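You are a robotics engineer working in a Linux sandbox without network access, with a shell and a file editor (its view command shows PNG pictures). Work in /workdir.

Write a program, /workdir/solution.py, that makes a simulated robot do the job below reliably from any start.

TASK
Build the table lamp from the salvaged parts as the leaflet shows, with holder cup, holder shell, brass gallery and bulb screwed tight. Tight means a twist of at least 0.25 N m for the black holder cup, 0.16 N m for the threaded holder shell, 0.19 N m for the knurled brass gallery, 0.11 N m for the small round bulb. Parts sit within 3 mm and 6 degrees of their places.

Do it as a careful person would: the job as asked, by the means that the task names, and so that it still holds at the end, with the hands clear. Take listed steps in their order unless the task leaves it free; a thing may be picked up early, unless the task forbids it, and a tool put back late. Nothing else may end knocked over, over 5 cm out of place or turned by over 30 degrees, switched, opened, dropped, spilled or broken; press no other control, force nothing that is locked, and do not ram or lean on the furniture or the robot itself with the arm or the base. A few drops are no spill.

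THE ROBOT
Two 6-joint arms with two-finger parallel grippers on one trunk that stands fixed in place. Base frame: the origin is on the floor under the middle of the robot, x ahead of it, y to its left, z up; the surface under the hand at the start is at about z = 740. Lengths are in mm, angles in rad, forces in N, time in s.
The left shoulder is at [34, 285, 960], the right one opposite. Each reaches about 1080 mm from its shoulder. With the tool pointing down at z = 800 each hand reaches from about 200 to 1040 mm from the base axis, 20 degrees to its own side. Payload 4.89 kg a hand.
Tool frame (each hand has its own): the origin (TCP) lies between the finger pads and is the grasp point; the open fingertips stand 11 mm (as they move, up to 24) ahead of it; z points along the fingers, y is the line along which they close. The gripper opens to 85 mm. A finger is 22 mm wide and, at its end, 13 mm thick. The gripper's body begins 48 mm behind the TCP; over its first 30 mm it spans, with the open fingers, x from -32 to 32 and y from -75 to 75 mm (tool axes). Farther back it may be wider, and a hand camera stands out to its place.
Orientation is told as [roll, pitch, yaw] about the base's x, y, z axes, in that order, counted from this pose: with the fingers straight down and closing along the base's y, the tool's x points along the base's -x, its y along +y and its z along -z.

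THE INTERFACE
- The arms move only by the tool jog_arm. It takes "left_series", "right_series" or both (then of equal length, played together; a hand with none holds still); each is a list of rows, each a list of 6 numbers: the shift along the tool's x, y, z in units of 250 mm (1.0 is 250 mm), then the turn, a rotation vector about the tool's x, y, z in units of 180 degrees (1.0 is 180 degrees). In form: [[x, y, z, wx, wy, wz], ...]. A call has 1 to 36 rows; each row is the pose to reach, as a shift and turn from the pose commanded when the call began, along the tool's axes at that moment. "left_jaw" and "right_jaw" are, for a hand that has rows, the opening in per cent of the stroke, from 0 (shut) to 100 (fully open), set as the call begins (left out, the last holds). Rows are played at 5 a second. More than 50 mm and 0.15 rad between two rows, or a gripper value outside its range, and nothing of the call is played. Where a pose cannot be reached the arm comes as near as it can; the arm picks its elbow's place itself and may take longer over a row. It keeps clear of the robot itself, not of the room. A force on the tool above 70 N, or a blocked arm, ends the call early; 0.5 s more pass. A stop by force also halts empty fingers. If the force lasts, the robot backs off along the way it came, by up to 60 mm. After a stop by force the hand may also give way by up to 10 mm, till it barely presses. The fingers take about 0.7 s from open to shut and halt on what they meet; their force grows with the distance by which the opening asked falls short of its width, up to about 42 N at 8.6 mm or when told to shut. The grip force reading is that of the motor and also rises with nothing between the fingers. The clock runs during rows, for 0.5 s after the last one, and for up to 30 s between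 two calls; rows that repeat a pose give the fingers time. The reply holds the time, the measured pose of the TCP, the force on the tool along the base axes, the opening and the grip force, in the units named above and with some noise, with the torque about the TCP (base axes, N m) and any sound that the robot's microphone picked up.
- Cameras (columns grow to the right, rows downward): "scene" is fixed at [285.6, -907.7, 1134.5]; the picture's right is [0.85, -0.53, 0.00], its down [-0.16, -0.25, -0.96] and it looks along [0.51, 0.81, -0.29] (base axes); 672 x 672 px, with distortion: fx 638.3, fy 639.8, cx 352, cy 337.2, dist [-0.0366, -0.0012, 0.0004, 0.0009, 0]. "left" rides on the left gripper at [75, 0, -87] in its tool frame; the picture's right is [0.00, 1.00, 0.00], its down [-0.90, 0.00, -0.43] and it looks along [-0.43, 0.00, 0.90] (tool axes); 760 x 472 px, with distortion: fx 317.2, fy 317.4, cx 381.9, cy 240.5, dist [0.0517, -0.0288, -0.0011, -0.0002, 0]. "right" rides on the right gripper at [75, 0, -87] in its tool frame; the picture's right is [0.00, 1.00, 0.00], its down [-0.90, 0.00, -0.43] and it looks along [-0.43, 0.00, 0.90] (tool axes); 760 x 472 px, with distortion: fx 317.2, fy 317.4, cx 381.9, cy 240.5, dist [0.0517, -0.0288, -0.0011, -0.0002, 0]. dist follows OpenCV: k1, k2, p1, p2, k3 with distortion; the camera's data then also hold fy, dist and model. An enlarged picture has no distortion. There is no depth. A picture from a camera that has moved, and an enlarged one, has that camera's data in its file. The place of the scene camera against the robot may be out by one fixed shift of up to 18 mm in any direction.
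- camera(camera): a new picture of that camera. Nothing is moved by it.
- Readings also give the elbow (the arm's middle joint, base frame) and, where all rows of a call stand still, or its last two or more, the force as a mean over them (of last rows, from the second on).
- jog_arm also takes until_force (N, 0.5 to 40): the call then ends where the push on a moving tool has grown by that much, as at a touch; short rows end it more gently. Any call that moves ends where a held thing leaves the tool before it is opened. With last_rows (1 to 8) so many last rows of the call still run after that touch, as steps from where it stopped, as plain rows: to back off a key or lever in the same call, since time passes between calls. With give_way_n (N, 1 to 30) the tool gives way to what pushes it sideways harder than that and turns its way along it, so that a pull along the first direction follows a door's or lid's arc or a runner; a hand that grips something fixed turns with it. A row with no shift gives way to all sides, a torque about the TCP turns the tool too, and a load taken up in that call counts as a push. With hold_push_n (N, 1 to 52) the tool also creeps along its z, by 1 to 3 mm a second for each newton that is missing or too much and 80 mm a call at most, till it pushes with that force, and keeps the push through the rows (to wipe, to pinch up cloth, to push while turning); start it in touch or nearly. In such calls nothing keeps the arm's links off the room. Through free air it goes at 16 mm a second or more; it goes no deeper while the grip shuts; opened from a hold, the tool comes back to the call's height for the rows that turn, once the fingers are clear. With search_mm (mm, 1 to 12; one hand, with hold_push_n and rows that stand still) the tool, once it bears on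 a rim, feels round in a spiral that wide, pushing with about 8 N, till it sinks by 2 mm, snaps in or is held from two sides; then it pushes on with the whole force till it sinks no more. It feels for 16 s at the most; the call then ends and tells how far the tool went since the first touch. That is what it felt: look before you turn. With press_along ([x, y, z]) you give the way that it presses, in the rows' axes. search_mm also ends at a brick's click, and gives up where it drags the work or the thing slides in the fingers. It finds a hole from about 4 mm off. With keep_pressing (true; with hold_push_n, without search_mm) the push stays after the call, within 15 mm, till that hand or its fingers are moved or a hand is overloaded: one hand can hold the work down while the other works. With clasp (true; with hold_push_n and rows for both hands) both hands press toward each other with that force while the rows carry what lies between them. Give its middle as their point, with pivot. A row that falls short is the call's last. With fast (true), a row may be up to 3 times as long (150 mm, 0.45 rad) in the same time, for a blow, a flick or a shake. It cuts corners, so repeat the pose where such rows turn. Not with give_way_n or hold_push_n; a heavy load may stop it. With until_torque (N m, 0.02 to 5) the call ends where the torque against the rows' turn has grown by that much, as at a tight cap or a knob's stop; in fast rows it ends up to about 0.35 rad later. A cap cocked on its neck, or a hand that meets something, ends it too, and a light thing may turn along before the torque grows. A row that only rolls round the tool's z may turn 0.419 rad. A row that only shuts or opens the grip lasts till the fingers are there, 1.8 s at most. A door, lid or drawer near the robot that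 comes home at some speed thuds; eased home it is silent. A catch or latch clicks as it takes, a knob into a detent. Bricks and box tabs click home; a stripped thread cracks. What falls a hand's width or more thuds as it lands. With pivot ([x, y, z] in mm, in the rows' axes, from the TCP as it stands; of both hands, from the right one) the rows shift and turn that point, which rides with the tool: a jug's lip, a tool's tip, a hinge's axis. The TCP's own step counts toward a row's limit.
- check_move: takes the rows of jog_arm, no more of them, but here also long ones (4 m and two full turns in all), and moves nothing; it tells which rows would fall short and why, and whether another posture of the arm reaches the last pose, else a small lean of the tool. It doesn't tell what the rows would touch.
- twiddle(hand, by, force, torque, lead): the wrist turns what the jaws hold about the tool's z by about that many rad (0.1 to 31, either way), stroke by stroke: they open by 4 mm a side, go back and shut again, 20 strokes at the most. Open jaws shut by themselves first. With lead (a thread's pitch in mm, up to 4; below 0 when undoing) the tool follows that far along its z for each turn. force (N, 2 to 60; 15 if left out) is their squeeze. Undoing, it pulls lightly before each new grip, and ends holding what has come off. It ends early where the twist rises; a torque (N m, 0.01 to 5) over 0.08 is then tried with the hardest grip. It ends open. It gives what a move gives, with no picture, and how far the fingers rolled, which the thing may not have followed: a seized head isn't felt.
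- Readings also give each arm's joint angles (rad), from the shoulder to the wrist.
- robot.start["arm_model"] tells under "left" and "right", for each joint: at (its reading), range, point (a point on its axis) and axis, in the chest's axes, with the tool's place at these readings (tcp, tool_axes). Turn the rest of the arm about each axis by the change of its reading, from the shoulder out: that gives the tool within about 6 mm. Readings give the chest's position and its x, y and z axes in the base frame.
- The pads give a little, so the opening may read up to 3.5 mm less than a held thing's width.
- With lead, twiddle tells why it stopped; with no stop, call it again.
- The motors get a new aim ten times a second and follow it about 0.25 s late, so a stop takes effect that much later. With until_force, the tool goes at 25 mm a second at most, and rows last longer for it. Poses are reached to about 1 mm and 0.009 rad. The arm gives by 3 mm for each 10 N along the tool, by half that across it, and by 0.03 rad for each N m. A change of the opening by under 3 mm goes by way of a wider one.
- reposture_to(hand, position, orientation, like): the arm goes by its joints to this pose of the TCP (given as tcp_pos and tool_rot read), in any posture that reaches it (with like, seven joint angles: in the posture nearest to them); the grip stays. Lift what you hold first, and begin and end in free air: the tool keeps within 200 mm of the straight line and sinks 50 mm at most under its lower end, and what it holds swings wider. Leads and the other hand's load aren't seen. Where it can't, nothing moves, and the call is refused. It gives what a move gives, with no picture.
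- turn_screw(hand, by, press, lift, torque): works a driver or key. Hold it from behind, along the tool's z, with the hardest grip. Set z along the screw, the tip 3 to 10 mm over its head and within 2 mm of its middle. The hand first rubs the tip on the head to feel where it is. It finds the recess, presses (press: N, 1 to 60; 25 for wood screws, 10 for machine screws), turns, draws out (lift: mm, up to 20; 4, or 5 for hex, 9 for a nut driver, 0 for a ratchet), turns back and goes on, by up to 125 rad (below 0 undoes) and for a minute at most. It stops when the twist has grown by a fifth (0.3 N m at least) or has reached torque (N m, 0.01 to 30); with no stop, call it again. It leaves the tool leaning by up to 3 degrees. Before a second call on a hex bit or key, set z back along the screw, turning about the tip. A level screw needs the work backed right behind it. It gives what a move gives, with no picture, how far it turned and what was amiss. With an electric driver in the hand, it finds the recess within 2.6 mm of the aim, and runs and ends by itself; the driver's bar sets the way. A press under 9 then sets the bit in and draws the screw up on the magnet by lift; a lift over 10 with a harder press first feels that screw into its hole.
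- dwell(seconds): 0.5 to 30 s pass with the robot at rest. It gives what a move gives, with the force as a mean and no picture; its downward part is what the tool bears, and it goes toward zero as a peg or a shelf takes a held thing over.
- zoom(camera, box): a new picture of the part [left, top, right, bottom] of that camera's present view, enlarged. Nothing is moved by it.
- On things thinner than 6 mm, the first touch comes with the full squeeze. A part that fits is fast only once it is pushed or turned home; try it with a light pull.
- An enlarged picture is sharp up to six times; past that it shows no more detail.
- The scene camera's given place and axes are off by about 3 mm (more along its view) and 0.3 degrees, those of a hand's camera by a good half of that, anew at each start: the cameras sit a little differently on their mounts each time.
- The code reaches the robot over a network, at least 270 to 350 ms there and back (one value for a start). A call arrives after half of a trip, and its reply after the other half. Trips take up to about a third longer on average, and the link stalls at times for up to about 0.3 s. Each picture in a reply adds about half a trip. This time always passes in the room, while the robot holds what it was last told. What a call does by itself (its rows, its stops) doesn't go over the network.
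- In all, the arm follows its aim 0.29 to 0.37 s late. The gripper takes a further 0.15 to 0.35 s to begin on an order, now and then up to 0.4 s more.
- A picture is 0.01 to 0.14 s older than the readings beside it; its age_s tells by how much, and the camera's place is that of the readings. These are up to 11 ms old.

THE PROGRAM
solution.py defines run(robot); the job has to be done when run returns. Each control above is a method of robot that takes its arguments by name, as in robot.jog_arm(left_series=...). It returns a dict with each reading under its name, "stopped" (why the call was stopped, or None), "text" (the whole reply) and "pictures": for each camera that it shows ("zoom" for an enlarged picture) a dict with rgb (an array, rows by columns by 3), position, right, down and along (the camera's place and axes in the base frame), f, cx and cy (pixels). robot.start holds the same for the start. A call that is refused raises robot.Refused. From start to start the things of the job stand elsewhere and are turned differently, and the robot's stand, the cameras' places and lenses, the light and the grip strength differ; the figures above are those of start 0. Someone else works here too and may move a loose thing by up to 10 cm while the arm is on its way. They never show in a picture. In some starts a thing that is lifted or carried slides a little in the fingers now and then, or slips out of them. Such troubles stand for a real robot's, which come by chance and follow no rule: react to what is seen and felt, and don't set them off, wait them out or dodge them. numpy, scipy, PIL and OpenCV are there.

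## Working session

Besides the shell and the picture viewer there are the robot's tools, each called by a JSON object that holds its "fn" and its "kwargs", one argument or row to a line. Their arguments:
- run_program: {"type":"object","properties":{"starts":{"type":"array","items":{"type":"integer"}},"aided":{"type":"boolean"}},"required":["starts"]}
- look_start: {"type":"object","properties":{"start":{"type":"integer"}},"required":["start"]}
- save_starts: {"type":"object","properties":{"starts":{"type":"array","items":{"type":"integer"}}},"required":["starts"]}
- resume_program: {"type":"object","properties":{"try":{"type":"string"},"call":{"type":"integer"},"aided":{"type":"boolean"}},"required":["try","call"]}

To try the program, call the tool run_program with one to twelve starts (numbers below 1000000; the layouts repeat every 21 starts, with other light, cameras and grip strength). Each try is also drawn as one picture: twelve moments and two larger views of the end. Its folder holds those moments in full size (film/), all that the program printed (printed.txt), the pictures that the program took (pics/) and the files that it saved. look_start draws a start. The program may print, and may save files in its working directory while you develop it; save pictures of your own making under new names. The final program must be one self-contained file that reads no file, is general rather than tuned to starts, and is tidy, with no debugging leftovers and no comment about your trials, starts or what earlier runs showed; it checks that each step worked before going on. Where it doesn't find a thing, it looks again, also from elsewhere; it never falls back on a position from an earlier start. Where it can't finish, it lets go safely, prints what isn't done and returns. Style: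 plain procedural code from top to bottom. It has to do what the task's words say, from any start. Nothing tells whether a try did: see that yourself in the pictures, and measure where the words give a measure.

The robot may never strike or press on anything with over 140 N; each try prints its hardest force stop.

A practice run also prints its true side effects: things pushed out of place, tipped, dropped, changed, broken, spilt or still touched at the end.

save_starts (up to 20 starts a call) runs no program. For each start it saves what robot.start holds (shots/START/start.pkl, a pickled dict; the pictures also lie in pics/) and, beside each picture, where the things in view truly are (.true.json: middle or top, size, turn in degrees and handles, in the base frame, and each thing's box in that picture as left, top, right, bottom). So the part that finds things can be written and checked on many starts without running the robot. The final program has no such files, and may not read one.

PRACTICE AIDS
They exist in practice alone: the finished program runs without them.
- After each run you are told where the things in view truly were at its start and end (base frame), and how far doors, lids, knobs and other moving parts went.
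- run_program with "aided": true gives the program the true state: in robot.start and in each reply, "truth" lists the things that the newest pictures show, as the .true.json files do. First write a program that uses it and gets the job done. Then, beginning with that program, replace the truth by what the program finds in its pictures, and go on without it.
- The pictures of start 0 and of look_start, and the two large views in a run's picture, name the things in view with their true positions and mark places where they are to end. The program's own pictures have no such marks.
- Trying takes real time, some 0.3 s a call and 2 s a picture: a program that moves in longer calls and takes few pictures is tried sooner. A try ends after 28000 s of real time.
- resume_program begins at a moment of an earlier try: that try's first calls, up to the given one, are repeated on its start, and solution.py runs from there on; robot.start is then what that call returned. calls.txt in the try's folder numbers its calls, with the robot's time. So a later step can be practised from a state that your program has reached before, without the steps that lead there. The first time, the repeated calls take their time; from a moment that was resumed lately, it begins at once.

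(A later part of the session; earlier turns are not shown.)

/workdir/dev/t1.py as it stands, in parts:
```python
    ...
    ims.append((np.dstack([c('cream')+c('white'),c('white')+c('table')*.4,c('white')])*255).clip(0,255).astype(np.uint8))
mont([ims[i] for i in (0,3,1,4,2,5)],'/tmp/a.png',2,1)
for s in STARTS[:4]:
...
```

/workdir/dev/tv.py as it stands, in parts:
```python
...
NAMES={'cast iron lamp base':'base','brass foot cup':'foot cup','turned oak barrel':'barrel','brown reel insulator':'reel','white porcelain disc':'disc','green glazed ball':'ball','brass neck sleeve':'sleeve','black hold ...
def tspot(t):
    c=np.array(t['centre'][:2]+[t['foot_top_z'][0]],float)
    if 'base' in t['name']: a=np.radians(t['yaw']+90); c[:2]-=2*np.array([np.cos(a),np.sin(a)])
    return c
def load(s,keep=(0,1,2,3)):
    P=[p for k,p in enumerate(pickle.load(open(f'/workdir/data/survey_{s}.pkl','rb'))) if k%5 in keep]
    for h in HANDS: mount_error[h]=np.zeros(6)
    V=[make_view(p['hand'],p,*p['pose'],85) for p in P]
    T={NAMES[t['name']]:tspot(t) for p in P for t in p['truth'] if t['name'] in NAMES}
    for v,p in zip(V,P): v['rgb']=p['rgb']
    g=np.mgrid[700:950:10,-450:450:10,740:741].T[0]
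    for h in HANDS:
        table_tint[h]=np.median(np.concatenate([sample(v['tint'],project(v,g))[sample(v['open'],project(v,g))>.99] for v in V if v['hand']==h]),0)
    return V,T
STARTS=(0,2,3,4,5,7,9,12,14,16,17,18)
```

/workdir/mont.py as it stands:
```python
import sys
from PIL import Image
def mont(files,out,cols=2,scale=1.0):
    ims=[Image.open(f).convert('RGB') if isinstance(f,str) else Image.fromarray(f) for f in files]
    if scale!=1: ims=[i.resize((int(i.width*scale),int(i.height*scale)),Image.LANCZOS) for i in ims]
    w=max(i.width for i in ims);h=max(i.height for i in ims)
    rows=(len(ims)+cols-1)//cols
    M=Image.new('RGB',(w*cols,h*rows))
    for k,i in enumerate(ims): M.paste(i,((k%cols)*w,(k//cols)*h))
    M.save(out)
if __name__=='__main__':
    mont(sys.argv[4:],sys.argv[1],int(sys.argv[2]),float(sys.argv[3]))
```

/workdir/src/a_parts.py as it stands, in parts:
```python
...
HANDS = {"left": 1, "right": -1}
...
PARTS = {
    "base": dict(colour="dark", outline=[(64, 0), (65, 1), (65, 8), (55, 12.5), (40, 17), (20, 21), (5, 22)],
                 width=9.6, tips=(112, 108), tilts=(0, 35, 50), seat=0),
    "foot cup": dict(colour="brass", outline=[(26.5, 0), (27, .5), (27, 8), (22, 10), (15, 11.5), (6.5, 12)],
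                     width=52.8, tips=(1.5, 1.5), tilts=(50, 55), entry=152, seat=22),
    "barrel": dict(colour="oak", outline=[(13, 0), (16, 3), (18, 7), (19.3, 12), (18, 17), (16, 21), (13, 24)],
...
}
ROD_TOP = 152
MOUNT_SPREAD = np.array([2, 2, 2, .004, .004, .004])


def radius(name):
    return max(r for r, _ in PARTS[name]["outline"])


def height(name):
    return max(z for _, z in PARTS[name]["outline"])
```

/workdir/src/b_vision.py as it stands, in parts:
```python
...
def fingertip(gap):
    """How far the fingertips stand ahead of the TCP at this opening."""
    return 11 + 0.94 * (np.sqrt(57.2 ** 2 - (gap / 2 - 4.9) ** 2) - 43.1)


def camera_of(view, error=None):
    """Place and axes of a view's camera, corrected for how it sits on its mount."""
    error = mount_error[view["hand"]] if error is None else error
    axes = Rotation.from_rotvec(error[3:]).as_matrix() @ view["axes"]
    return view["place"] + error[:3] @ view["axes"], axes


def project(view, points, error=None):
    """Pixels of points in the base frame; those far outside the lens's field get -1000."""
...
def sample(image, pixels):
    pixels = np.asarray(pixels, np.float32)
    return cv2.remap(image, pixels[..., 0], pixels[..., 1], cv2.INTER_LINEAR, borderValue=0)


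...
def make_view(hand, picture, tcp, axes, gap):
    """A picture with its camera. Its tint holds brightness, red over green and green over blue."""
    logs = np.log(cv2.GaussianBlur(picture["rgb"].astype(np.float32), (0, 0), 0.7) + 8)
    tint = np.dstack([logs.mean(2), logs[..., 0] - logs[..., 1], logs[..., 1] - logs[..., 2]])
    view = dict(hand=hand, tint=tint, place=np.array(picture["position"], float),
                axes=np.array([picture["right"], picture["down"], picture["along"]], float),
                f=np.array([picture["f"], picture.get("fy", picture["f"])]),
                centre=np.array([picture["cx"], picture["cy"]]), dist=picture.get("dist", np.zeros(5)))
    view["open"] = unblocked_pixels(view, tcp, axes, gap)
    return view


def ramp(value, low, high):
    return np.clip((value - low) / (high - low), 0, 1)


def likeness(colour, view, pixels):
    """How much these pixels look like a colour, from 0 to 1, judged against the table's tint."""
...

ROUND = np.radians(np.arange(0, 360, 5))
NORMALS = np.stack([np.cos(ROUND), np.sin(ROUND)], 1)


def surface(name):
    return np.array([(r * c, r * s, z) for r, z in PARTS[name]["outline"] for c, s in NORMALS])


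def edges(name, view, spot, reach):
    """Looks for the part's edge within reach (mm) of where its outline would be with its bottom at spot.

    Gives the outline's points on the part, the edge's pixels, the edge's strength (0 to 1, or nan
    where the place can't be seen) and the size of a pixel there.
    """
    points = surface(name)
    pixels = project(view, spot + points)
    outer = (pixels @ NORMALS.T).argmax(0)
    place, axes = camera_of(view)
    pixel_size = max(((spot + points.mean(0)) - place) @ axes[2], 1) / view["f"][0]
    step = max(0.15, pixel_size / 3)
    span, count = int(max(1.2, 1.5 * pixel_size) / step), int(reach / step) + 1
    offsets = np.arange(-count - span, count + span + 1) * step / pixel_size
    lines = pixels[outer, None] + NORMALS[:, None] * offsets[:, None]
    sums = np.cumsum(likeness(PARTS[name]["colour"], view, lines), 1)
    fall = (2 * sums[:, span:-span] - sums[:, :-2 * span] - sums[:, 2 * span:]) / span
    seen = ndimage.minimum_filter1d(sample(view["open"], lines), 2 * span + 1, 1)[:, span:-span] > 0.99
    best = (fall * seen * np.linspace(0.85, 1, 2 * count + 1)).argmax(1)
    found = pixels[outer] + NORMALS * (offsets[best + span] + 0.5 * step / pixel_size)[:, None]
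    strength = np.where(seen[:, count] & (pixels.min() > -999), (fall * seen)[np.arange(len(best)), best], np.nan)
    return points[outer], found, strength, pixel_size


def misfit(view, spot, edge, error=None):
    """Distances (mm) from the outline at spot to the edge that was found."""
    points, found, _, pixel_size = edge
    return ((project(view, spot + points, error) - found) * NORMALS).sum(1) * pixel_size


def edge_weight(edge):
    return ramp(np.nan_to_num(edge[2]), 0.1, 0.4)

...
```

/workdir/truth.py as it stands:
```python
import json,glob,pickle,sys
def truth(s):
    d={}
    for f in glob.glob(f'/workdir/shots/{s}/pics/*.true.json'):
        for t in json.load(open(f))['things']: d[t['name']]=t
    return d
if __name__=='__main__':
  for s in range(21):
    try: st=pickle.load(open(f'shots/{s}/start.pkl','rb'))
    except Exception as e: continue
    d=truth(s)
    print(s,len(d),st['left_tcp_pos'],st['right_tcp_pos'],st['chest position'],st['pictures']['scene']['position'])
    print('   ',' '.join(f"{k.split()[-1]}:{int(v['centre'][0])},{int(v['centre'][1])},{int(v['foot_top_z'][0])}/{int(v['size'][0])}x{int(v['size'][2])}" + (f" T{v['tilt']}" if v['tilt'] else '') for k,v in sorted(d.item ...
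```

```bash
cd /workdir && python3 - <<'E'
s=open('src/b_vision.py').read()
s=s[:s.index('ROUND = ')]+'''ROUND = np.radians(np.arange(0, 360, 5))
NORMALS = np.stack([np.cos(ROUND), np.sin(ROUND)], 1)
SURFACES = {name: np.array([(r * c, r * s, z) for r, z in part["outline"] for c, s in NORMALS])
            for name, part in PARTS.items()}


def edges(name, view, spot, reach):
    """Looks for the part's edge within reach (mm) of where its outline would be with its bottom at spot.

    For each direction in the picture it gives the outermost point of the part, the edge's pixel,
    whether that place can be seen, and how far the edge is to be trusted.
    """
    points = SURFACES[name]
    pixels = project(view, spot + points)
    outer = (pixels @ NORMALS.T).argmax(0)
    place, axes = camera_of(view)
    pixel_size = max((spot + points.mean(0) - place) @ axes[2], 1) / view["f"][0]
    step = max(0.1, pixel_size / 4)
    span, count = int(max(2.0, 2.5 * pixel_size) / step), int(reach / step) + 1
    offsets = np.arange(-count - span, count + span + 1) * step / pixel_size
    lines = pixels[outer, None] + NORMALS[:, None] * offsets[:, None]
    sums = ndimage.convolve1d(np.cumsum(likeness(PARTS[name]["colour"], view, lines), 1), [.5, .5, 0], 1)
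    fall = (2 * sums[:, span:-span] - sums[:, :-2 * span] - sums[:, 2 * span:]) / span
    change = ndimage.gaussian_filter1d(sample(view["rgb"], lines) @ CONTRAST, 2.5, 1, order=1)
    clear = ndimage.minimum_filter1d(sample(view["open"], lines), span + 1, 1)[:, span:-span] > 0.99
    best = (ramp(fall, 0, 0.7) * clear * np.linalg.norm(change, axis=2)[:, span:-span]).argmax(1)
    seen = clear[:, count] & (pixels.min() > -999)
    return dict(points=points[outer], pixels=pixels[outer] + NORMALS * offsets[best + span, None], size=pixel_size,
                seen=seen, trust=seen * ramp((fall * clear)[np.arange(len(best)), best], 0.1, 0.3))


def misfit(view, spot, edge, error=None):
    """Distances (mm) from the outline at spot to the edge that was found."""
    return ((project(view, spot + edge["points"], error) - edge["pixels"]) * NORMALS).sum(1) * edge["size"]


def solve_robustly(off, slope, trust, reach, stiffness, stretch=0.0):
    """The change of the unknowns that best cancels off, outliers aside, against springs on each unknown."""
    change = np.zeros(slope.shape[1])
    for scale in np.geomspace(reach, reach / 4, 6):
        weighted = slope.T * trust / (1 + ((off + slope @ change) / scale) ** 2)
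        change = -np.linalg.solve(weighted @ slope + np.diag(stiffness), weighted @ off + stiffness * stretch)
    return change


def fit_outline(name, views, spot, reach=8.0, free_height=False):
    """Shifts spot till the part's outline lies on its edges. Gives the spot and the share that fits."""
    spot = np.array(spot, float)
    ways = np.eye(3)[:3 if free_height else 2]
    for reach in np.geomspace(reach, 2.0, 4):
        found = [(view, edges(name, view, spot, reach)) for view in views]
        off, *shifted = [np.concatenate([misfit(view, spot + way, edge) for view, edge in found]) for way in (0, *ways)]
        slope, trust = (shifted - off).T, np.concatenate([edge["trust"] for _, edge in found])
        change = solve_robustly(off, slope, trust, reach, np.full(len(ways), 0.05))
        spot += change @ ways
    seen = sum(edge["seen"].sum() for _, edge in found)
    return spot, (trust / (1 + ((off + slope @ change) / 1.2) ** 4)).sum() / max(seen, 40)


def calibrate_cameras(views, found):
    """Finds how each hand's camera sits on its mount, so that all views agree on where things stand."""
    for reach in (9.0, 6.0, 3.0, 2.0, 2.0):
        offs, slopes, trusts = [], [], []
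        for view in views:
            error, first = mount_error[view["hand"]], 6 * list(HANDS).index(view["hand"])
            for k, (name, spot) in enumerate(found.items()):
                edge = edges(name, view, spot, reach)
                if edge["trust"].sum() < 25:
                    continue
                off = misfit(view, spot, edge)
                slope = np.zeros((len(off), 12 + 2 * len(found)))
                for axis, way in enumerate(np.diag(MOUNT_SPREAD)):
                    slope[:, first + axis] = misfit(view, spot, edge, error + way) - off
                for axis, way in enumerate(np.eye(3)[:2]):
                    slope[:, 12 + 2 * k + axis] = misfit(view, spot + way, edge) - off
                offs.append(off), slopes.append(slope), trusts.append(edge["trust"])
        stretch = np.concatenate([mount_error[hand] / MOUNT_SPREAD for hand in HANDS] + [np.zeros(2 * len(found))])
        stiffness = np.r_[np.full(12, 1.0), np.full(2 * len(found), 0.05)]
        change = solve_robustly(np.concatenate(offs), np.vstack(slopes), np.concatenate(trusts), reach, stiffness, stretch)
        for hand, part in zip(HANDS, change[:12].reshape(2, 6)):
            mount_error[hand] = mount_error[hand] + part * MOUNT_SPREAD
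        for name, shift in zip(found, change[12:].reshape(-1, 2)):
            found[name] = found[name] + np.r_[shift, 0]
'''
s=s.replace('''    logs = np.log(cv2.GaussianBlur(picture["rgb"].astype(np.float32), (0, 0), 0.7) + 8)''','''    rgb = picture["rgb"].astype(np.float32)
    logs = np.log(cv2.GaussianBlur(rgb, (0, 0), 0.7) + 8)''').replace("hand=hand, tint=tint,","hand=hand, rgb=rgb, tint=tint,")
open('src/b_vision.py','w').write(s)
s=open('src/a_parts.py').read()
s=s.replace('ROD_TOP = 152\n','ROD_TOP = 152\nCONTRAST = np.array([[1, 1, 1], [6, -6, 0], [0, 6, -6]], np.float32).T\n')
open('src/a_parts.py','w').write(s)
s=open('dev/tv.py').read()
s=s.replace("    for v,p in zip(V,P): v['rgb']=p['rgb']\n","")
open('dev/tv.py','w').write(s)
E
cat > dev/t2.py <<'E'
from tv import *
import warnings; warnings.simplefilter('ignore')
out={}; RES={n:[] for n in PARTS}; SV=[]; SC=[]; D=[]
for s in STARTS:
    V,T=load(s); t=time.time(); F={k:v.copy() for k,v in T.items()}
    calibrate_cameras(V,F)
    d=np.array([F[n]-T[n] for n in PARTS])[:,:2]; D.append(d)
    print(s,'L',mount_error['left']*[1,1,1,1e3,1e3,1e3],'R',mount_error['right']*[1,1,1,1e3,1e3,1e3],'mean',d.mean(0),'sd',d.std(0),'%.1fs'%(time.time()-t))
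    SC.append([fit_outline(n,V,F[n],3)[1] for n in PARTS])
    SV+=[[ (lambda r:r[0]-F[n] if r[1]>.6 else [np.nan]*3)(fit_outline(n,[v],F[n],4)) for n in PARTS] for v in V]
    out[s]=(dict(mount_error),F)
    for n in PARTS:
        for v in V:
            e=edges(n,v,F[n],3); m=e['trust']>.8
            if m.sum()<20: continue
            P=F[n]+e['points']; J=np.stack([((project(v,P+w)-project(v,P))*NORMALS).sum(1) for w in np.eye(3)],1); k=np.linalg.norm(J,axis=1)
            RES[n].append(np.c_[np.degrees(np.arcsin(J[:,2]/k)),-misfit(v,F[n],e)/(k*e['size'])][m])
pickle.dump(out,open('/workdir/data/cal.pkl','wb'))
SV=np.array(SV)[...,:2]; SC=np.array(SC); D=np.array(D)
for i,n in enumerate(PARTS):
    r=np.concatenate(RES[n])
    print(f'{n:11s} score {SC[:,i].mean():.2f} min {SC[:,i].min():.2f} 1view sd {np.nanstd(SV[:,i]):.2f} vs truth {D[:,i].std():.2f} | edge outside outline by elevation -50..50:',np.array([np.median(r[abs(r[:,0]-a)<7,1]) for a in range(-50,51,10)]))
E
cd dev && python3 t2.py 2>&1 | grep -v Warn
```

```text
0 L [ 0.31 -1.79 -1.15  0.57 -3.07  3.76] R [ 2.9   0.75  2.99 -1.23 -1.8   0.87] mean [-0.15 -0.47] sd [0.43 0.53] 1.8s
2 L [ 0.2   0.55 -1.04  4.43 -1.02  0.28] R [-0.17  0.84  1.52  1.9   3.41  0.15] mean [0.15 0.29] sd [0.41 0.57] 1.5s
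3 L [-0.98 -2.1  -0.87  2.15 -1.97 -2.09] R [ 0.89  0.28 -0.72 -1.15  0.75 -1.83] mean [ 0.24 -0.12] sd [0.25 0.35] 1.6s
4 L [ 1.54  0.59  2.63  1.51  1.41 -0.34] R [ 0.05 -0.17  1.58  4.82 -0.79 -2.37] mean [-1.02  0.45] sd [0.31 0.38] 1.6s
5 L [ 0.42 -0.4  -1.43 -2.09  0.07 -2.75] R [ 1.76  0.81 -1.34  1.62  0.65 -0.18] mean [-0.2   0.45] sd [0.6  0.49] 1.5s
7 L [ 0.92  0.4   1.34  1.68 -1.73  0.59] R [ 1.27 -0.3  -0.14  2.5   1.73  1.71] mean [-0.2  0.6] sd [0.62 0.25] 2.1s
9 L [ 1.08 -0.81 -2.04  0.61 -0.99 -2.17] R [-0.06  1.88 -0.77  2.33  1.33 -1.67] mean [-0.9   0.38] sd [0.65 0.75] 1.8s
12 L [-0.68 -0.78  3.72  3.91 -5.41  1.02] R [ 0.21  0.56 -0.95 -0.91 -1.02 -2.77] mean [ 0.48 -0.1 ] sd [0.31 0.41] 2.4s
14 L [-0.04 -0.51  3.62 -0.17  0.56 -1.84] R [ 1.48 -1.16 -0.69  0.16 -1.83 -1.56] mean [-0.11 -0.96] sd [0.35 0.4 ] 1.6s
16 L [ 1.48 -0.62  1.35  3.23  2.8  -3.91] R [ 1.62 -1.05 -1.91 -4.96  1.47  1.73] mean [0.68 0.12] sd [0.49 0.38] 1.7s
17 L [ 1.03 -0.49 -2.14  1.64 -1.5   1.06] R [ 0.3  -0.09 -0.11  0.34  1.03  0.33] mean [-0.35 -0.65] sd [0.7  0.52] 2.1s
18 L [-1.59 -1.08  1.76  6.13 -3.27 -0.23] R [ 1.55 -2.11  1.87  2.49  0.68 -0.28] mean [ 0.21 -0.2 ] sd [0.56 0.37] 2.3s
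base        score 0.77 min 0.71 1view sd 0.74 vs truth 0.54 | edge outside outline by elevation -50..50: [-1.18 -1.03 -0.91 -0.63 -0.32  0.    0.    0.    0.    0.    0.48]
foot cup    score 0.84 min 0.81 1view sd 0.35 vs truth 0.69 | edge outside outline by elevation -50..50: [ 0.    0.   -0.27 -1.11 -1.07 -0.32 -0.29 -0.31 -0.33 -0.36 -0.31]
barrel      score 0.75 min 0.63 1view sd 0.65 vs truth 0.57 | edge outside outline by elevation -50..50: [ 1.05  0.78  0.52  0.28  0.   -0.28  0.    0.61  1.06  1.23  1.14]
reel        score 0.76 min 0.68 1view sd 0.42 vs truth 0.53 | edge outside outline by elevation -50..50: [-0.29 -0.38 -0.68 -0.63 -0.64 -0.98 -1.08 -0.67 -0.54 -0.3  -0.35]
disc        score 0.78 min 0.67 1view sd 0.86 vs truth 0.68 | edge outside outline by elevation -50..50: [-0.85 -0.37 -0.33 -0.63 -0.8   0.    0.    0.    0.    0.    0.  ]
ball        score 0.60 min 0.48 1view sd 0.62 vs truth 0.71 | edge outside outline by elevation -50..50: [-1.45 -1.4  -1.15 -1.01 -0.94 -0.9  -0.76 -0.84 -0.89 -0.91 -0.78]
sleeve      score 0.84 min 0.64 1view sd 0.33 vs truth 0.63 | edge outside outline by elevation -50..50: [-0.29 -0.28 -0.31 -0.59 -1.2  -0.61 -0.3  -0.3  -0.27 -0.23  0.  ]
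holder cup  score 0.44 min 0.36 1view sd 1.99 vs truth 0.89 | edge outside outline by elevation -50..50: [-0.55 -0.77 -1.64 -2.14 -1.72 -0.89 -0.69 -1.13 -1.42 -1.25 -1.15]
insert      score 0.49 min 0.39 1view sd 1.17 vs truth 0.73 | edge outside outline by elevation -50..50: [ 0.   -0.23  0.   -0.45 -0.52  0.    0.31  0.56  0.59  1.    1.27]
shell       score 0.63 min 0.48 1view sd 0.65 vs truth 0.85 | edge outside outline by elevation -50..50: [-0.77 -0.78 -0.89 -1.35 -1.21 -0.85 -0.63 -0.61 -0.6  -0.69 -0.53]
gallery     score 0.79 min 0.67 1view sd 0.36 vs truth 0.53 | edge outside outline by elevation -50..50: [ 0.   -0.26 -0.37 -0.99 -0.83 -0.32 -0.31 -0.35 -0.58 -0.61 -1.2 ]
bulb        score 0.82 min 0.59 1view sd 0.34 vs truth 0.61 | edge outside outline by elevation -50..50: [2.44 1.1  0.   0.   0.   0.   0.   0.22 0.23 0.23 0.26]
shade       score 0.63 min 0.51 1view sd 0.56 vs truth 0.55 | edge outside outline by elevation -50..50: [ 0.    0.   -0.3  -0.61 -0.59 -0.56 -1.03 -1.41 -1.43 -1.24 -0.93]
```

```bash
cd /workdir && sed -i 's/centre=np.array(\[picture\["cx"\], picture\["cy"\]\]),/centre=np.array([picture["cx"], picture["cy"]]) - 0.5,/' src/b_vision.py && cat >> dev/tv.py <<'E'
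def overlay(name,v,spot,reach=3,size=230,half=None):
    e=edges(name,v,spot,reach); m=project(v,spot+e['points']); c=(m.max(0)+m.min(0))/2; h=half or (m.max(0)-m.min(0)).max()*.68; k=size/2/h
    im=cv2.warpAffine(v['rgb'],np.array([[k,0,size/2-k*c[0]],[0,k,size/2-k*c[1]]]),(size,size),flags=cv2.INTER_CUBIC).clip(0,255).astype(np.uint8)
    for p,q,t in zip(m,e['pixels'],e['trust']):
        cv2.circle(im,tuple(((p-c)*k+size/2).round().astype(int).tolist()),0,(255,0,0),-1)
        if t>.3: cv2.circle(im,tuple(((q-c)*k+size/2).round().astype(int).tolist()),1,(0,255,255),-1)
    return im
E
cat > dev/t3.py <<'E'
from tv import *
cal=pickle.load(open('/workdir/data/cal.pkl','rb'))
ims=[]
V,T=load(3); calibrate_cameras(V,T)
for n in ('holder cup','shell','insert','disc','ball','shade'):
    vs=[v for v in V if edges(n,v,T[n],3)['seen'].mean()>.8]
    vs=(vs*6)[:6]
    ims+=[overlay(n,v,T[n],size=260) for v in vs]
mont(ims,'/tmp/a.png',6,1)
E
cd dev && python3 t3.py
```

```text
(no output)
```

View /tmp/a.png

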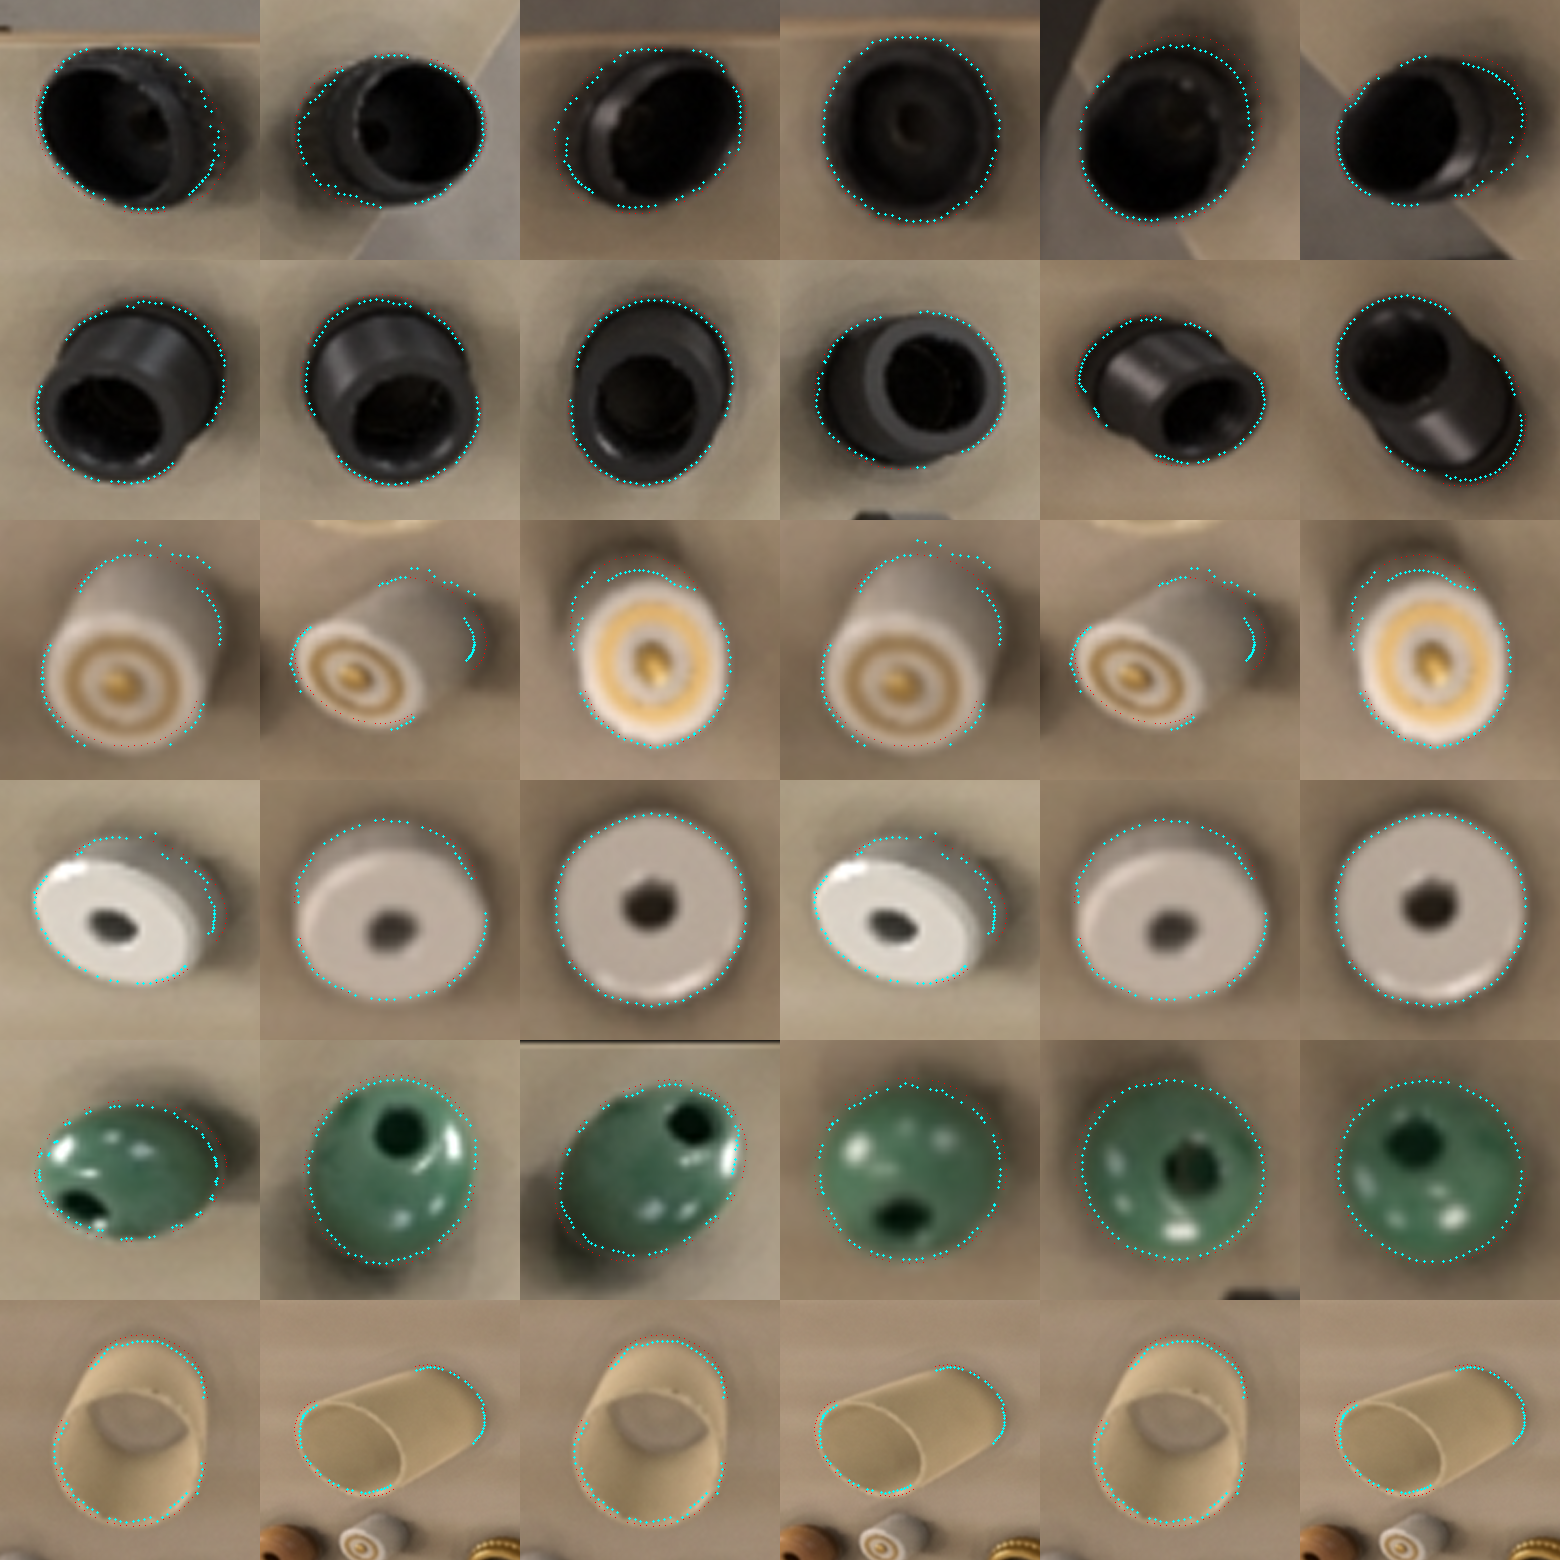

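```bash
cd /workdir && cat > src/c_find.py <<'E'


# ---------------------------------------------------------------- finding things on the table

CELL = 4.0
GRID = np.stack(np.meshgrid(np.arange(400, 1300, CELL), np.arange(-760, 680, CELL), indexing="ij"), -1)


def cell_of(spot):
    return tuple(np.clip(np.round((spot[:2] - GRID[0, 0]) / CELL), 0, np.array(GRID.shape[:2]) - 1).astype(int))


def seen_from_above(colour, views, level):
    """Likeness to a colour of each grid cell at this height, per view; nan where a view doesn't show it."""
    points = np.dstack([GRID, np.full(GRID.shape[:2], TABLE + level)])
    layers = []
    for view in views:
        pixels = project(view, points)
        steep = np.linalg.norm(GRID - view["place"][:2], axis=2) < 1.35 * (view["place"][2] - TABLE)
        layers.append(np.where(steep & (sample(view["open"], pixels) > 0.99), likeness(colour, view, pixels), np.nan))
    return np.array(layers, np.float32)


def bare_table(views):
    return ndimage.binary_opening(np.nan_to_num(seen_from_above("table", views, 0)).max(0) > 0.6, iterations=2)


def ring_mean(image, inner, outer):
    steps = np.arange(-np.ceil(outer / CELL), np.ceil(outer / CELL) + 1) * CELL
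    distance = np.hypot(*np.meshgrid(steps, steps))
    kernel = ((distance >= inner) & (distance <= outer)).astype(np.float32)
    return cv2.filter2D(image.astype(np.float32), -1, kernel / kernel.sum())


def candidates(name, views, bare):
    """Places where the part may stand, as (score, name, spot)."""
    part, size = PARTS[name], radius(name)
    level = np.mean([z for r, z in part["outline"] if r > size - 0.6])
    layers = seen_from_above(part["colour"], views, level)
    mean = np.nansum(layers, 0) / np.maximum(np.isfinite(layers).sum(0), 1)
    blob = ring_mean(mean, 0.6 * size, size - 1) - ring_mean(mean, size + 4, size + 12)
    blob *= ramp(ring_mean(bare, size + 12, size + 30), 0.15, 0.4)
    peaks = np.argwhere((blob == ndimage.maximum_filter(blob, 9)) & (blob > 0.15))
    found = []
    for cell in sorted(map(tuple, peaks), key=lambda cell: -blob[cell])[:5]:
        spot, share = fit_outline(name, [v for v, layer in zip(views, layers) if np.isfinite(layer[cell])] or views,
                                  np.r_[GRID[cell], TABLE])
        found.append((share * min(1.0, 0.5 + blob[cell]), name, spot))
    return found


def find_parts(names, views, taken=()):
    """Spots of those of the named parts that the views show, away from the spots that are taken."""
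    bare, found = bare_table(views), {}
    for score, name, spot in sorted((c for name in names for c in candidates(name, views, bare)), key=lambda c: -c[0]):
        free = all(np.linalg.norm(spot[:2] - other[:2]) > 30 for other in [*taken, *found.values()])
        if name not in found and free and score > 0.2:
            found[name] = spot
    return found
E
cat > dev/t4.py <<'E'
from tv import *
for s in STARTS:
    V,T=load(s); t=time.time()
    F=find_parts(PARTS,V); bad1=[n for n in PARTS if n not in F or np.linalg.norm(F[n]-T[n])>8]
    calibrate_cameras(V,F); t=time.time()-t
    bare=bare_table(V); C=[c for n in PARTS for c in candidates(n,V,bare)]
    line=''
    for n in PARTS:
        good=max([c[0] for c in C if c[1]==n and np.linalg.norm(c[2]-T[n])<6] or [0]); other=max([c[0] for c in C if c[1]==n and np.linalg.norm(c[2]-T[n])>20] or [0]); rival=max([c[0] for c in C if c[1]!=n and np.linalg.norm(c[2]-T[n])<20] or [0])
        line+=f' {n[:4]} {good*100:.0f}/{other*100:.0f}/{rival*100:.0f}'
    print(s,'%.1fs'%t,bad1,line)
E
cd dev && python3 t4.py
```

```text
0 5.1s ['ball', 'sleeve', 'insert']  base 74/11/0 foot 90/53/37 barr 75/21/0 reel 75/7/0 disc 81/27/32 ball 64/48/0 slee 87/53/6 hold 48/29/20 inse 0/33/0 shel 68/20/29 gall 80/37/53 bulb 87/38/0 shad 59/10/0
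2 5.5s ['insert']  base 75/7/0 foot 81/54/37 barr 68/35/0 reel 77/0/0 disc 83/32/41 ball 61/27/0 slee 84/37/0 hold 38/32/19 inse 0/50/0 shel 58/19/32 gall 79/37/54 bulb 85/33/0 shad 51/3/0
3 5.2s ['insert']  base 81/6/0 foot 85/39/30 barr 75/23/0 reel 79/0/0 disc 86/50/47 ball 60/28/0 slee 86/48/0 hold 55/30/16 inse 0/53/0 shel 69/16/30 gall 76/30/39 bulb 88/43/0 shad 52/0/0
4 5.3s ['insert']  base 79/11/0 foot 83/40/33 barr 74/23/0 reel 78/0/0 disc 85/38/45 ball 68/29/0 slee 90/29/6 hold 47/36/15 inse 0/45/0 shel 70/15/36 gall 86/33/40 bulb 88/33/0 shad 61/0/0
5 5.8s ['holder cup', 'insert']  base 78/10/0 foot 85/48/34 barr 80/29/0 reel 76/0/0 disc 73/37/27 ball 64/21/0 slee 64/26/5 hold 33/39/16 inse 0/31/0 shel 65/31/29 gall 82/34/48 bulb 85/30/0 shad 50/0/0
7 6.2s []  base 78/10/0 foot 82/45/36 barr 78/26/0 reel 78/0/0 disc 90/30/49 ball 47/13/0 slee 84/21/7 hold 45/39/19 inse 49/49/0 shel 49/19/39 gall 84/36/45 bulb 85/28/0 shad 68/0/0
9 6.6s ['insert']  base 81/7/0 foot 83/44/28 barr 75/25/0 reel 77/13/0 disc 72/31/30 ball 65/20/0 slee 85/22/7 hold 41/40/13 inse 0/35/0 shel 45/13/40 gall 84/28/44 bulb 85/30/19 shad 54/6/0
12 5.8s []  base 84/6/0 foot 87/46/35 barr 58/26/0 reel 79/0/0 disc 91/34/41 ball 66/32/0 slee 87/24/8 hold 48/32/14 inse 64/41/0 shel 69/15/32 gall 84/35/46 bulb 85/38/0 shad 66/2/0
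14 6.4s ['insert']  base 80/7/0 foot 84/52/33 barr 77/24/0 reel 70/0/0 disc 90/30/38 ball 63/22/0 slee 88/23/8 hold 44/30/14 inse 0/38/0 shel 83/14/30 gall 82/33/52 bulb 89/34/0 shad 65/11/0
16 5.6s ['disc', 'shade']  base 84/11/0 foot 87/48/37 barr 81/24/0 reel 72/11/0 disc 73/40/33 ball 64/21/0 slee 89/44/6 hold 48/34/10 inse 44/57/0 shel 62/15/34 gall 72/37/48 bulb 82/39/0 shad 0/17/0
17 5.1s ['insert']  base 73/9/0 foot 80/46/37 barr 80/22/0 reel 69/23/0 disc 74/41/43 ball 60/25/0 slee 79/48/6 hold 39/32/17 inse 0/43/0 shel 56/17/32 gall 82/37/46 bulb 72/46/0 shad 59/9/0
18 5.1s ['insert']  base 76/15/0 foot 82/47/29 barr 78/26/0 reel 82/16/0 disc 81/51/45 ball 55/30/0 slee 87/47/0 hold 45/33/14 inse 47/52/0 shel 66/14/33 gall 77/29/47 bulb 64/31/0 shad 71/9/0
```

```bash
cd /workdir && cat > src/d_kin.py <<'E'


# ---------------------------------------------------------------- reach and clearance

SHOULDER_Z, UPPER_ARM, FOREARM, ARM_OFFSET, WRIST_LINK, HAND_LENGTH = 960, 425, 392, 134, 100, 242
ROLL_LIMIT = 168
UP = np.array([0.0, 0.0, 1.0])
CAMERA = np.array([75.0, 0.0, -87.0])


def tool_axes(pose):
    """The tool's axes as columns, for one pose or many."""
    turn, tilt = np.radians(pose[..., 3]), np.radians(pose[..., 4])
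    side = np.stack([-np.sin(turn), np.cos(turn), 0 * turn], -1)
    ahead = np.stack([-np.cos(turn) * np.sin(tilt), -np.sin(turn) * np.sin(tilt), -np.cos(tilt)], -1)
    return np.stack([np.cross(side, ahead), side, ahead], -1)


def shoulder(hand):
    return np.array([60.0, 420.0 * HANDS[hand], SHOULDER_Z])


def arm_at(hand, poses):
    """For each pose: the reach to spare, the last joint's roll, and points along wrist and forearm."""
    axes = tool_axes(poses)
    wrist = poses[..., :3] - HAND_LENGTH * axes[..., 2]
    out = wrist - shoulder(hand)
    heading = np.arctan2(out[..., 1], out[..., 0]) + HANDS[hand] * np.arcsin(
        ARM_OFFSET / np.maximum(np.hypot(out[..., 0], out[..., 1]), ARM_OFFSET))
    across = np.stack([-np.sin(heading), np.cos(heading), 0 * heading], -1)
    link = np.cross(axes[..., 2], across)
    link /= np.linalg.norm(link, axis=-1, keepdims=True)
    knuckle = wrist - WRIST_LINK * link
    joint = knuckle + HANDS[hand] * ARM_OFFSET * across
    span = np.linalg.norm(joint - shoulder(hand), axis=-1, keepdims=True)
    along = (joint - shoulder(hand)) / span
    bend = np.arccos(np.clip((span ** 2 + FOREARM ** 2 - UPPER_ARM ** 2) / (2 * span * FOREARM), -1, 1))
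    to_elbow = np.sin(bend) * np.cross(along, across) - np.cos(bend) * along
    roll = np.degrees(np.arctan2(-(axes[..., 1] * link).sum(-1), -(axes[..., 0] * link).sum(-1)))
    points = [knuckle + 50 * link, knuckle - 15 * link, (knuckle + joint) / 2, joint, joint + 20 * HANDS[hand] * across]
    points += [joint + way * to_elbow for way in (70, 140, 210)]
    return np.minimum(UPPER_ARM + FOREARM - span[..., 0], span[..., 0] - 230), roll, np.stack(points, -2)


def hand_balls(gap):
    """Balls [x, y, z, radius] in the tool frame that make up fingers, gripper and camera."""
    tip = fingertip(gap)
    balls = [(0, 0, -84, 36), (0, 0, -125, 45), (0, 0, -170, 42), (0, 0, -215, 44), (0, 0, -255, 46),
             (84, 0, -106, 22), (55, 0, -122, 14), (-48, 0, -125, 22)]
    for side in (-1, 1):
        balls += [(x, side * (gap / 2 + 6.5), tip - back, 6.5) for x in (-5, 5) for back in (6.5, 18, 30)]
        balls += [(0, side * (gap / 2 + 14), tip - 46, 14), (0, side * (gap / 4 + 37), -62, 18)]
    return np.array(balls)


def clearance(hand, poses, gap, posts, load=None):
    """The least distance from hand, arm and load (a ball in the tool frame) to the posts, for each pose.

    Posts are upright cylinders [x, y, radius, top]. The table counts for everything but the fingers.
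    It is -100 where a pose is out of reach or too near the other arm.
    """
    poses = np.atleast_2d(poses)
    balls = hand_balls(gap) if load is None else np.vstack([hand_balls(gap), load])
    spare, roll, arm = arm_at(hand, poses)
    centres = np.concatenate([poses[:, None, :3] + balls[:, :3] @ tool_axes(poses).transpose(0, 2, 1), arm], 1)
    sizes = np.r_[balls[:, 3], np.full(arm.shape[1], 46)]
    beside = np.linalg.norm(centres[:, :, None, :2] - posts[:, :2], axis=-1) - posts[:, 2]
    distance = np.hypot(np.maximum(beside, 0), np.maximum(centres[..., 2:] - posts[:, 3], 0)).min(2, initial=200)
    bulky = np.r_[hand_balls(gap)[:, 3] > 10, np.zeros(len(balls) - len(hand_balls(gap)), bool), [True] * arm.shape[1]]
    distance = np.minimum(distance, np.where(bulky, centres[..., 2] - TABLE, 200))
    allowed = (spare > 6) & (abs(roll) < ROLL_LIMIT) & (HANDS[hand] * centres[..., 1].T > -370).all(0)
    return np.where(allowed, (distance - sizes).min(1), -100)
E
cat > dev/t5.py <<'E'
from tv import *
for s in (0,):
  for p in pickle.load(open(f'/workdir/data/survey_{s}.pkl','rb')):
    P,R=p['pose']; az=np.degrees(np.arctan2(-R[0,1],R[1,1])); t=np.degrees(np.arctan2(-R[2,0],-R[2,2])*-1)
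    pose=np.r_[P,az,t]; sp,roll,arm=arm_at(p['hand'],pose); q=p['joints']
    print(p['hand'],pose,abs(tool_axes(pose)-R).max().round(3),'span',817-sp,np.sqrt(425**2+392**2+2*425*392*np.cos(q[3])).round(1),'roll',roll.round(1),np.degrees(q[6]).round(1),arm[[3,7],2])
E
cd dev && python3 t5.py
```

```text
left [ 617.5  352.8 1049.5   -0.     0. ] 0.0 span 555.1538279036937 555.2 roll -6.9 -7.0 [1291.5  1339.03]
left [ 618.6  102.3 1050.2   -0.     0. ] 0.0 span 624.2341300418381 623.9 roll 17.6 17.6 [1292.2  1328.74]
left [ 760.3   100.4  1030.1   125.02   29.91] 0.0 span 612.3416538909099 612.2 roll 136.8 136.8 [1203.51 1275.7 ]
left [ 797.2   351.6  1028.4   139.92   35.01] 0.0 span 572.1109012981835 572.0 roll 131.3 131.3 [1188.74 1275.47]
left [700.4  299.6  999.1  -99.92  24.98] 0.0 span 604.4007716451714 604.3 roll -92.3 -92.4 [1216.77 1286.17]
right [ 621.8 -350.7 1050.3   -0.     0. ] 0.0 span 559.3704059794142 559.4 roll 6.7 -6.6 [1292.3  1339.04]
right [ 619.4  -99.8 1049.5   -0.     0. ] 0.0 span 625.5376762647509 625.8 roll -17.8 17.8 [1291.5  1328.03]
right [ 758.6  -100.9  1029.2  -125.02   29.91] 0.0 span 610.3268001185348 610.0 roll -136.8 136.8 [1202.62 1275.63]
right [ 798.3  -349.   1028.8  -140.22   35.01] 0.003 span 572.7575787364282 572.6 roll -131.9 131.9 [1188.67 1275.29]
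right [ 700.3  -300.7   999.8    99.74   24.69] 0.002 span 604.6188402130148 604.6 roll 92.3 -92.3 [1217.99 1286.9 ]
```

```bash
cd /workdir && cat > src/e_plan.py <<'E'


# ---------------------------------------------------------------- planning

TURNS = np.arange(-180, 180, 10)


def unwound(hand, poses):
    """The same poses, their azimuths counted the way the last joint has to get there."""
    out = poses[..., :2] - shoulder(hand)[:2]
    near = np.degrees(np.arctan2(out[..., 1], out[..., 0])) + arm_at(hand, poses)[1]
    poses = np.array(poses, float)
    poses[..., 3] = near + (poses[..., 3] - near + 180) % 360 - 180
    return poses


def shifted(pose, by):
    pose = np.array(pose, float)
    pose[..., :3] += by
    return pose


def grip_offset(name, tilt):
    """Where the part's bottom is in the tool frame when it is held as planned."""
    part = PARTS[name]
    corner = np.array([-11.0 if tilt else 0.0, 0.0, fingertip(part["width"])])
    return corner - part["tips"][bool(tilt)] * UP @ tool_axes(np.array([0, 0, 0, 0, tilt]))


def holding_pose(offset, bottom, turn, tilt):
    """The pose, or one for each turn, that puts the point at offset in the tool frame on bottom."""
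    pose = np.stack(np.broadcast_arrays(0.0, 0.0, 0.0, turn, tilt), -1)
    return shifted(pose, bottom - tool_axes(pose) @ offset)


def backward(pose):
    """The level direction from the fingers to the wrist; none for an upright hand."""
    turn = np.radians(pose[..., 3])
    return np.stack([np.cos(turn), np.sin(turn), 0 * turn], -1) * (pose[..., 4:] > 10)


def opening(name):
    return min(PARTS[name]["width"] + 18, 85)


def hover_height(name):
    """How far over its grip the hand looks at a part."""
    return max(100, (ROD_TOP if name == "base" else height(name)) + 35) - PARTS[name]["tips"][0]


def lamp_top():
    return max([ROD_TOP] + [PARTS[name]["seat"] + height(name) + 8 for name in built])


def posts(without=()):
    """All that stands on the table as upright cylinders [x, y, radius, top]."""
    found = [(*spot[:2], radius(name), TABLE + height(name)) for name, spot in spots.items() if name not in without]
    if "base" in spots and "base" not in without:
        found.append((*spots["base"][:2], 5, TABLE + ROD_TOP))
        found += [(*spots["base"][:2], radius(name), TABLE + PARTS[name]["seat"] + height(name) + 8) for name in built]
    return np.array(found + clutter).reshape(-1, 4)


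def best_turn(hand, stations, gap, obstacles, liked=None):
    """Of poses for each turn at several stations: the roomiest turn's score and its pose at the first."""
    near = obstacles[np.linalg.norm(obstacles[:, :2] - stations[0][0, :2], axis=1) < 520]
    room = np.min([clearance(hand, poses, gap, near) for poses in stations], 0)
    spare = np.min([arm_at(hand, poses)[0] for poses in stations], 0)
    poses = unwound(hand, stations[0])
    liked = pose_of(hand)[3] if liked is None else liked
    score = np.minimum(room, 25) + 0.4 * np.minimum(spare, 30) - 0.02 * abs(poses[:, 3] - liked)
    score = np.where(room > 3, score, -np.inf)
    return score.max(), poses[score.argmax()]


def plan_pick(hand, name, spot, tilt):
    grip = holding_pose(grip_offset(name, tilt), spot, TURNS, tilt)
    stations = [shifted(grip, UP * hover_height(name) * share) for share in (0, 0.3, 0.6, 1)]
    return best_turn(hand, stations, opening(name), posts(without=[name]))


def plan_place(hand, name, lamp, tilt, liked=None):
    part = PARTS[name]
    home = holding_pose(grip_offset(name, tilt), lamp + UP * part["seat"], TURNS, tilt)
    over = shifted(home, UP * (part["entry"] - part["seat"] + 20))
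    stations = [home, shifted(home, 45 * backward(home)), (home + over) / 2, over, shifted(over, 110 * backward(over))]
    return best_turn(hand, stations, opening(name), posts(without=[name, "base"]), liked)


def plan_screwing(name, lamp):
    """The score and the hand that best reaches the part on the lamp, upright and all the way round."""
    grip = holding_pose(grip_offset(name, 0), lamp + UP * PARTS[name]["rest"], TURNS, 0)
    over = shifted(grip, UP * (height(name) - PARTS[name]["tips"][0] + 15))
    scores = {}
    for hand in HANDS:
        room = np.sort(clearance(hand, grip, opening(name), posts(without=[name, "base"])))[3]
        spare = arm_at(hand, over)[0].min()
        scores[hand] = min(room, 25) + 0.4 * min(spare, 30) if room > 3 and spare > 8 else -np.inf
    return max(zip(scores.values(), scores))


def plan_transfer(name, lamp):
    """The score, hand and grip pose with which the part is best taken to a lamp standing there."""
    plans = []
    for hand in HANDS:
        for rank, tilt in enumerate(PARTS[name]["tilts"]):
            pick, grip = plan_pick(hand, name, spots[name], tilt)
            if pick > -np.inf:
                plans.append((min(pick, plan_place(hand, name, lamp, tilt)[0]) - 6 * rank, hand, grip))
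    return max(plans, key=lambda plan: plan[0], default=(-np.inf, None, None))
E
cat > dev/t6.py <<'E'
from tv import *
def pose_of(h): return np.array([0,0,0,0,0.])
spots={}; built=[]; clutter=[]
for s in range(21):
    T={NAMES[k]:tspot(t) for k,t in truth(s).items() if k in NAMES}; spots.clear(); spots.update(T); built.clear(); line=''; t=time.time()
    for n in list(PARTS)[1:]:
        sc,h,g=plan_transfer(n,spots['base'])
        line+=f' {n[:4]}:'+(f'{h[0]}{g[4]:.0f}/{sc:.0f}' if sc>-99 else 'XXX')
        if 'torque' in PARTS[n]:
            sc,h=plan_screwing(n,spots['base']); line+=f'({h[0]}{sc:.0f})'
        del spots[n]; built.append(n)
    print(s,T['base'][:2].round(),line,'%.1f'%(time.time()-t))
E
cd dev && python3 t6.py
```

```text
Traceback (most recent call last):
  File "/workdir/dev/t6.py", line 7, in <module>
    sc,h,g=plan_transfer(n,spots['base'])
           ~~~~~~~~~~~~~^^^^^^^^^^^^^^^^^
  File "/workdir/src/e_plan.py", line 107, in plan_transfer
    pick, grip = plan_pick(hand, name, spots[name], tilt)
                                       ^^^^^
NameError: name 'spots' is not defined. Did you mean: 'posts'?
```

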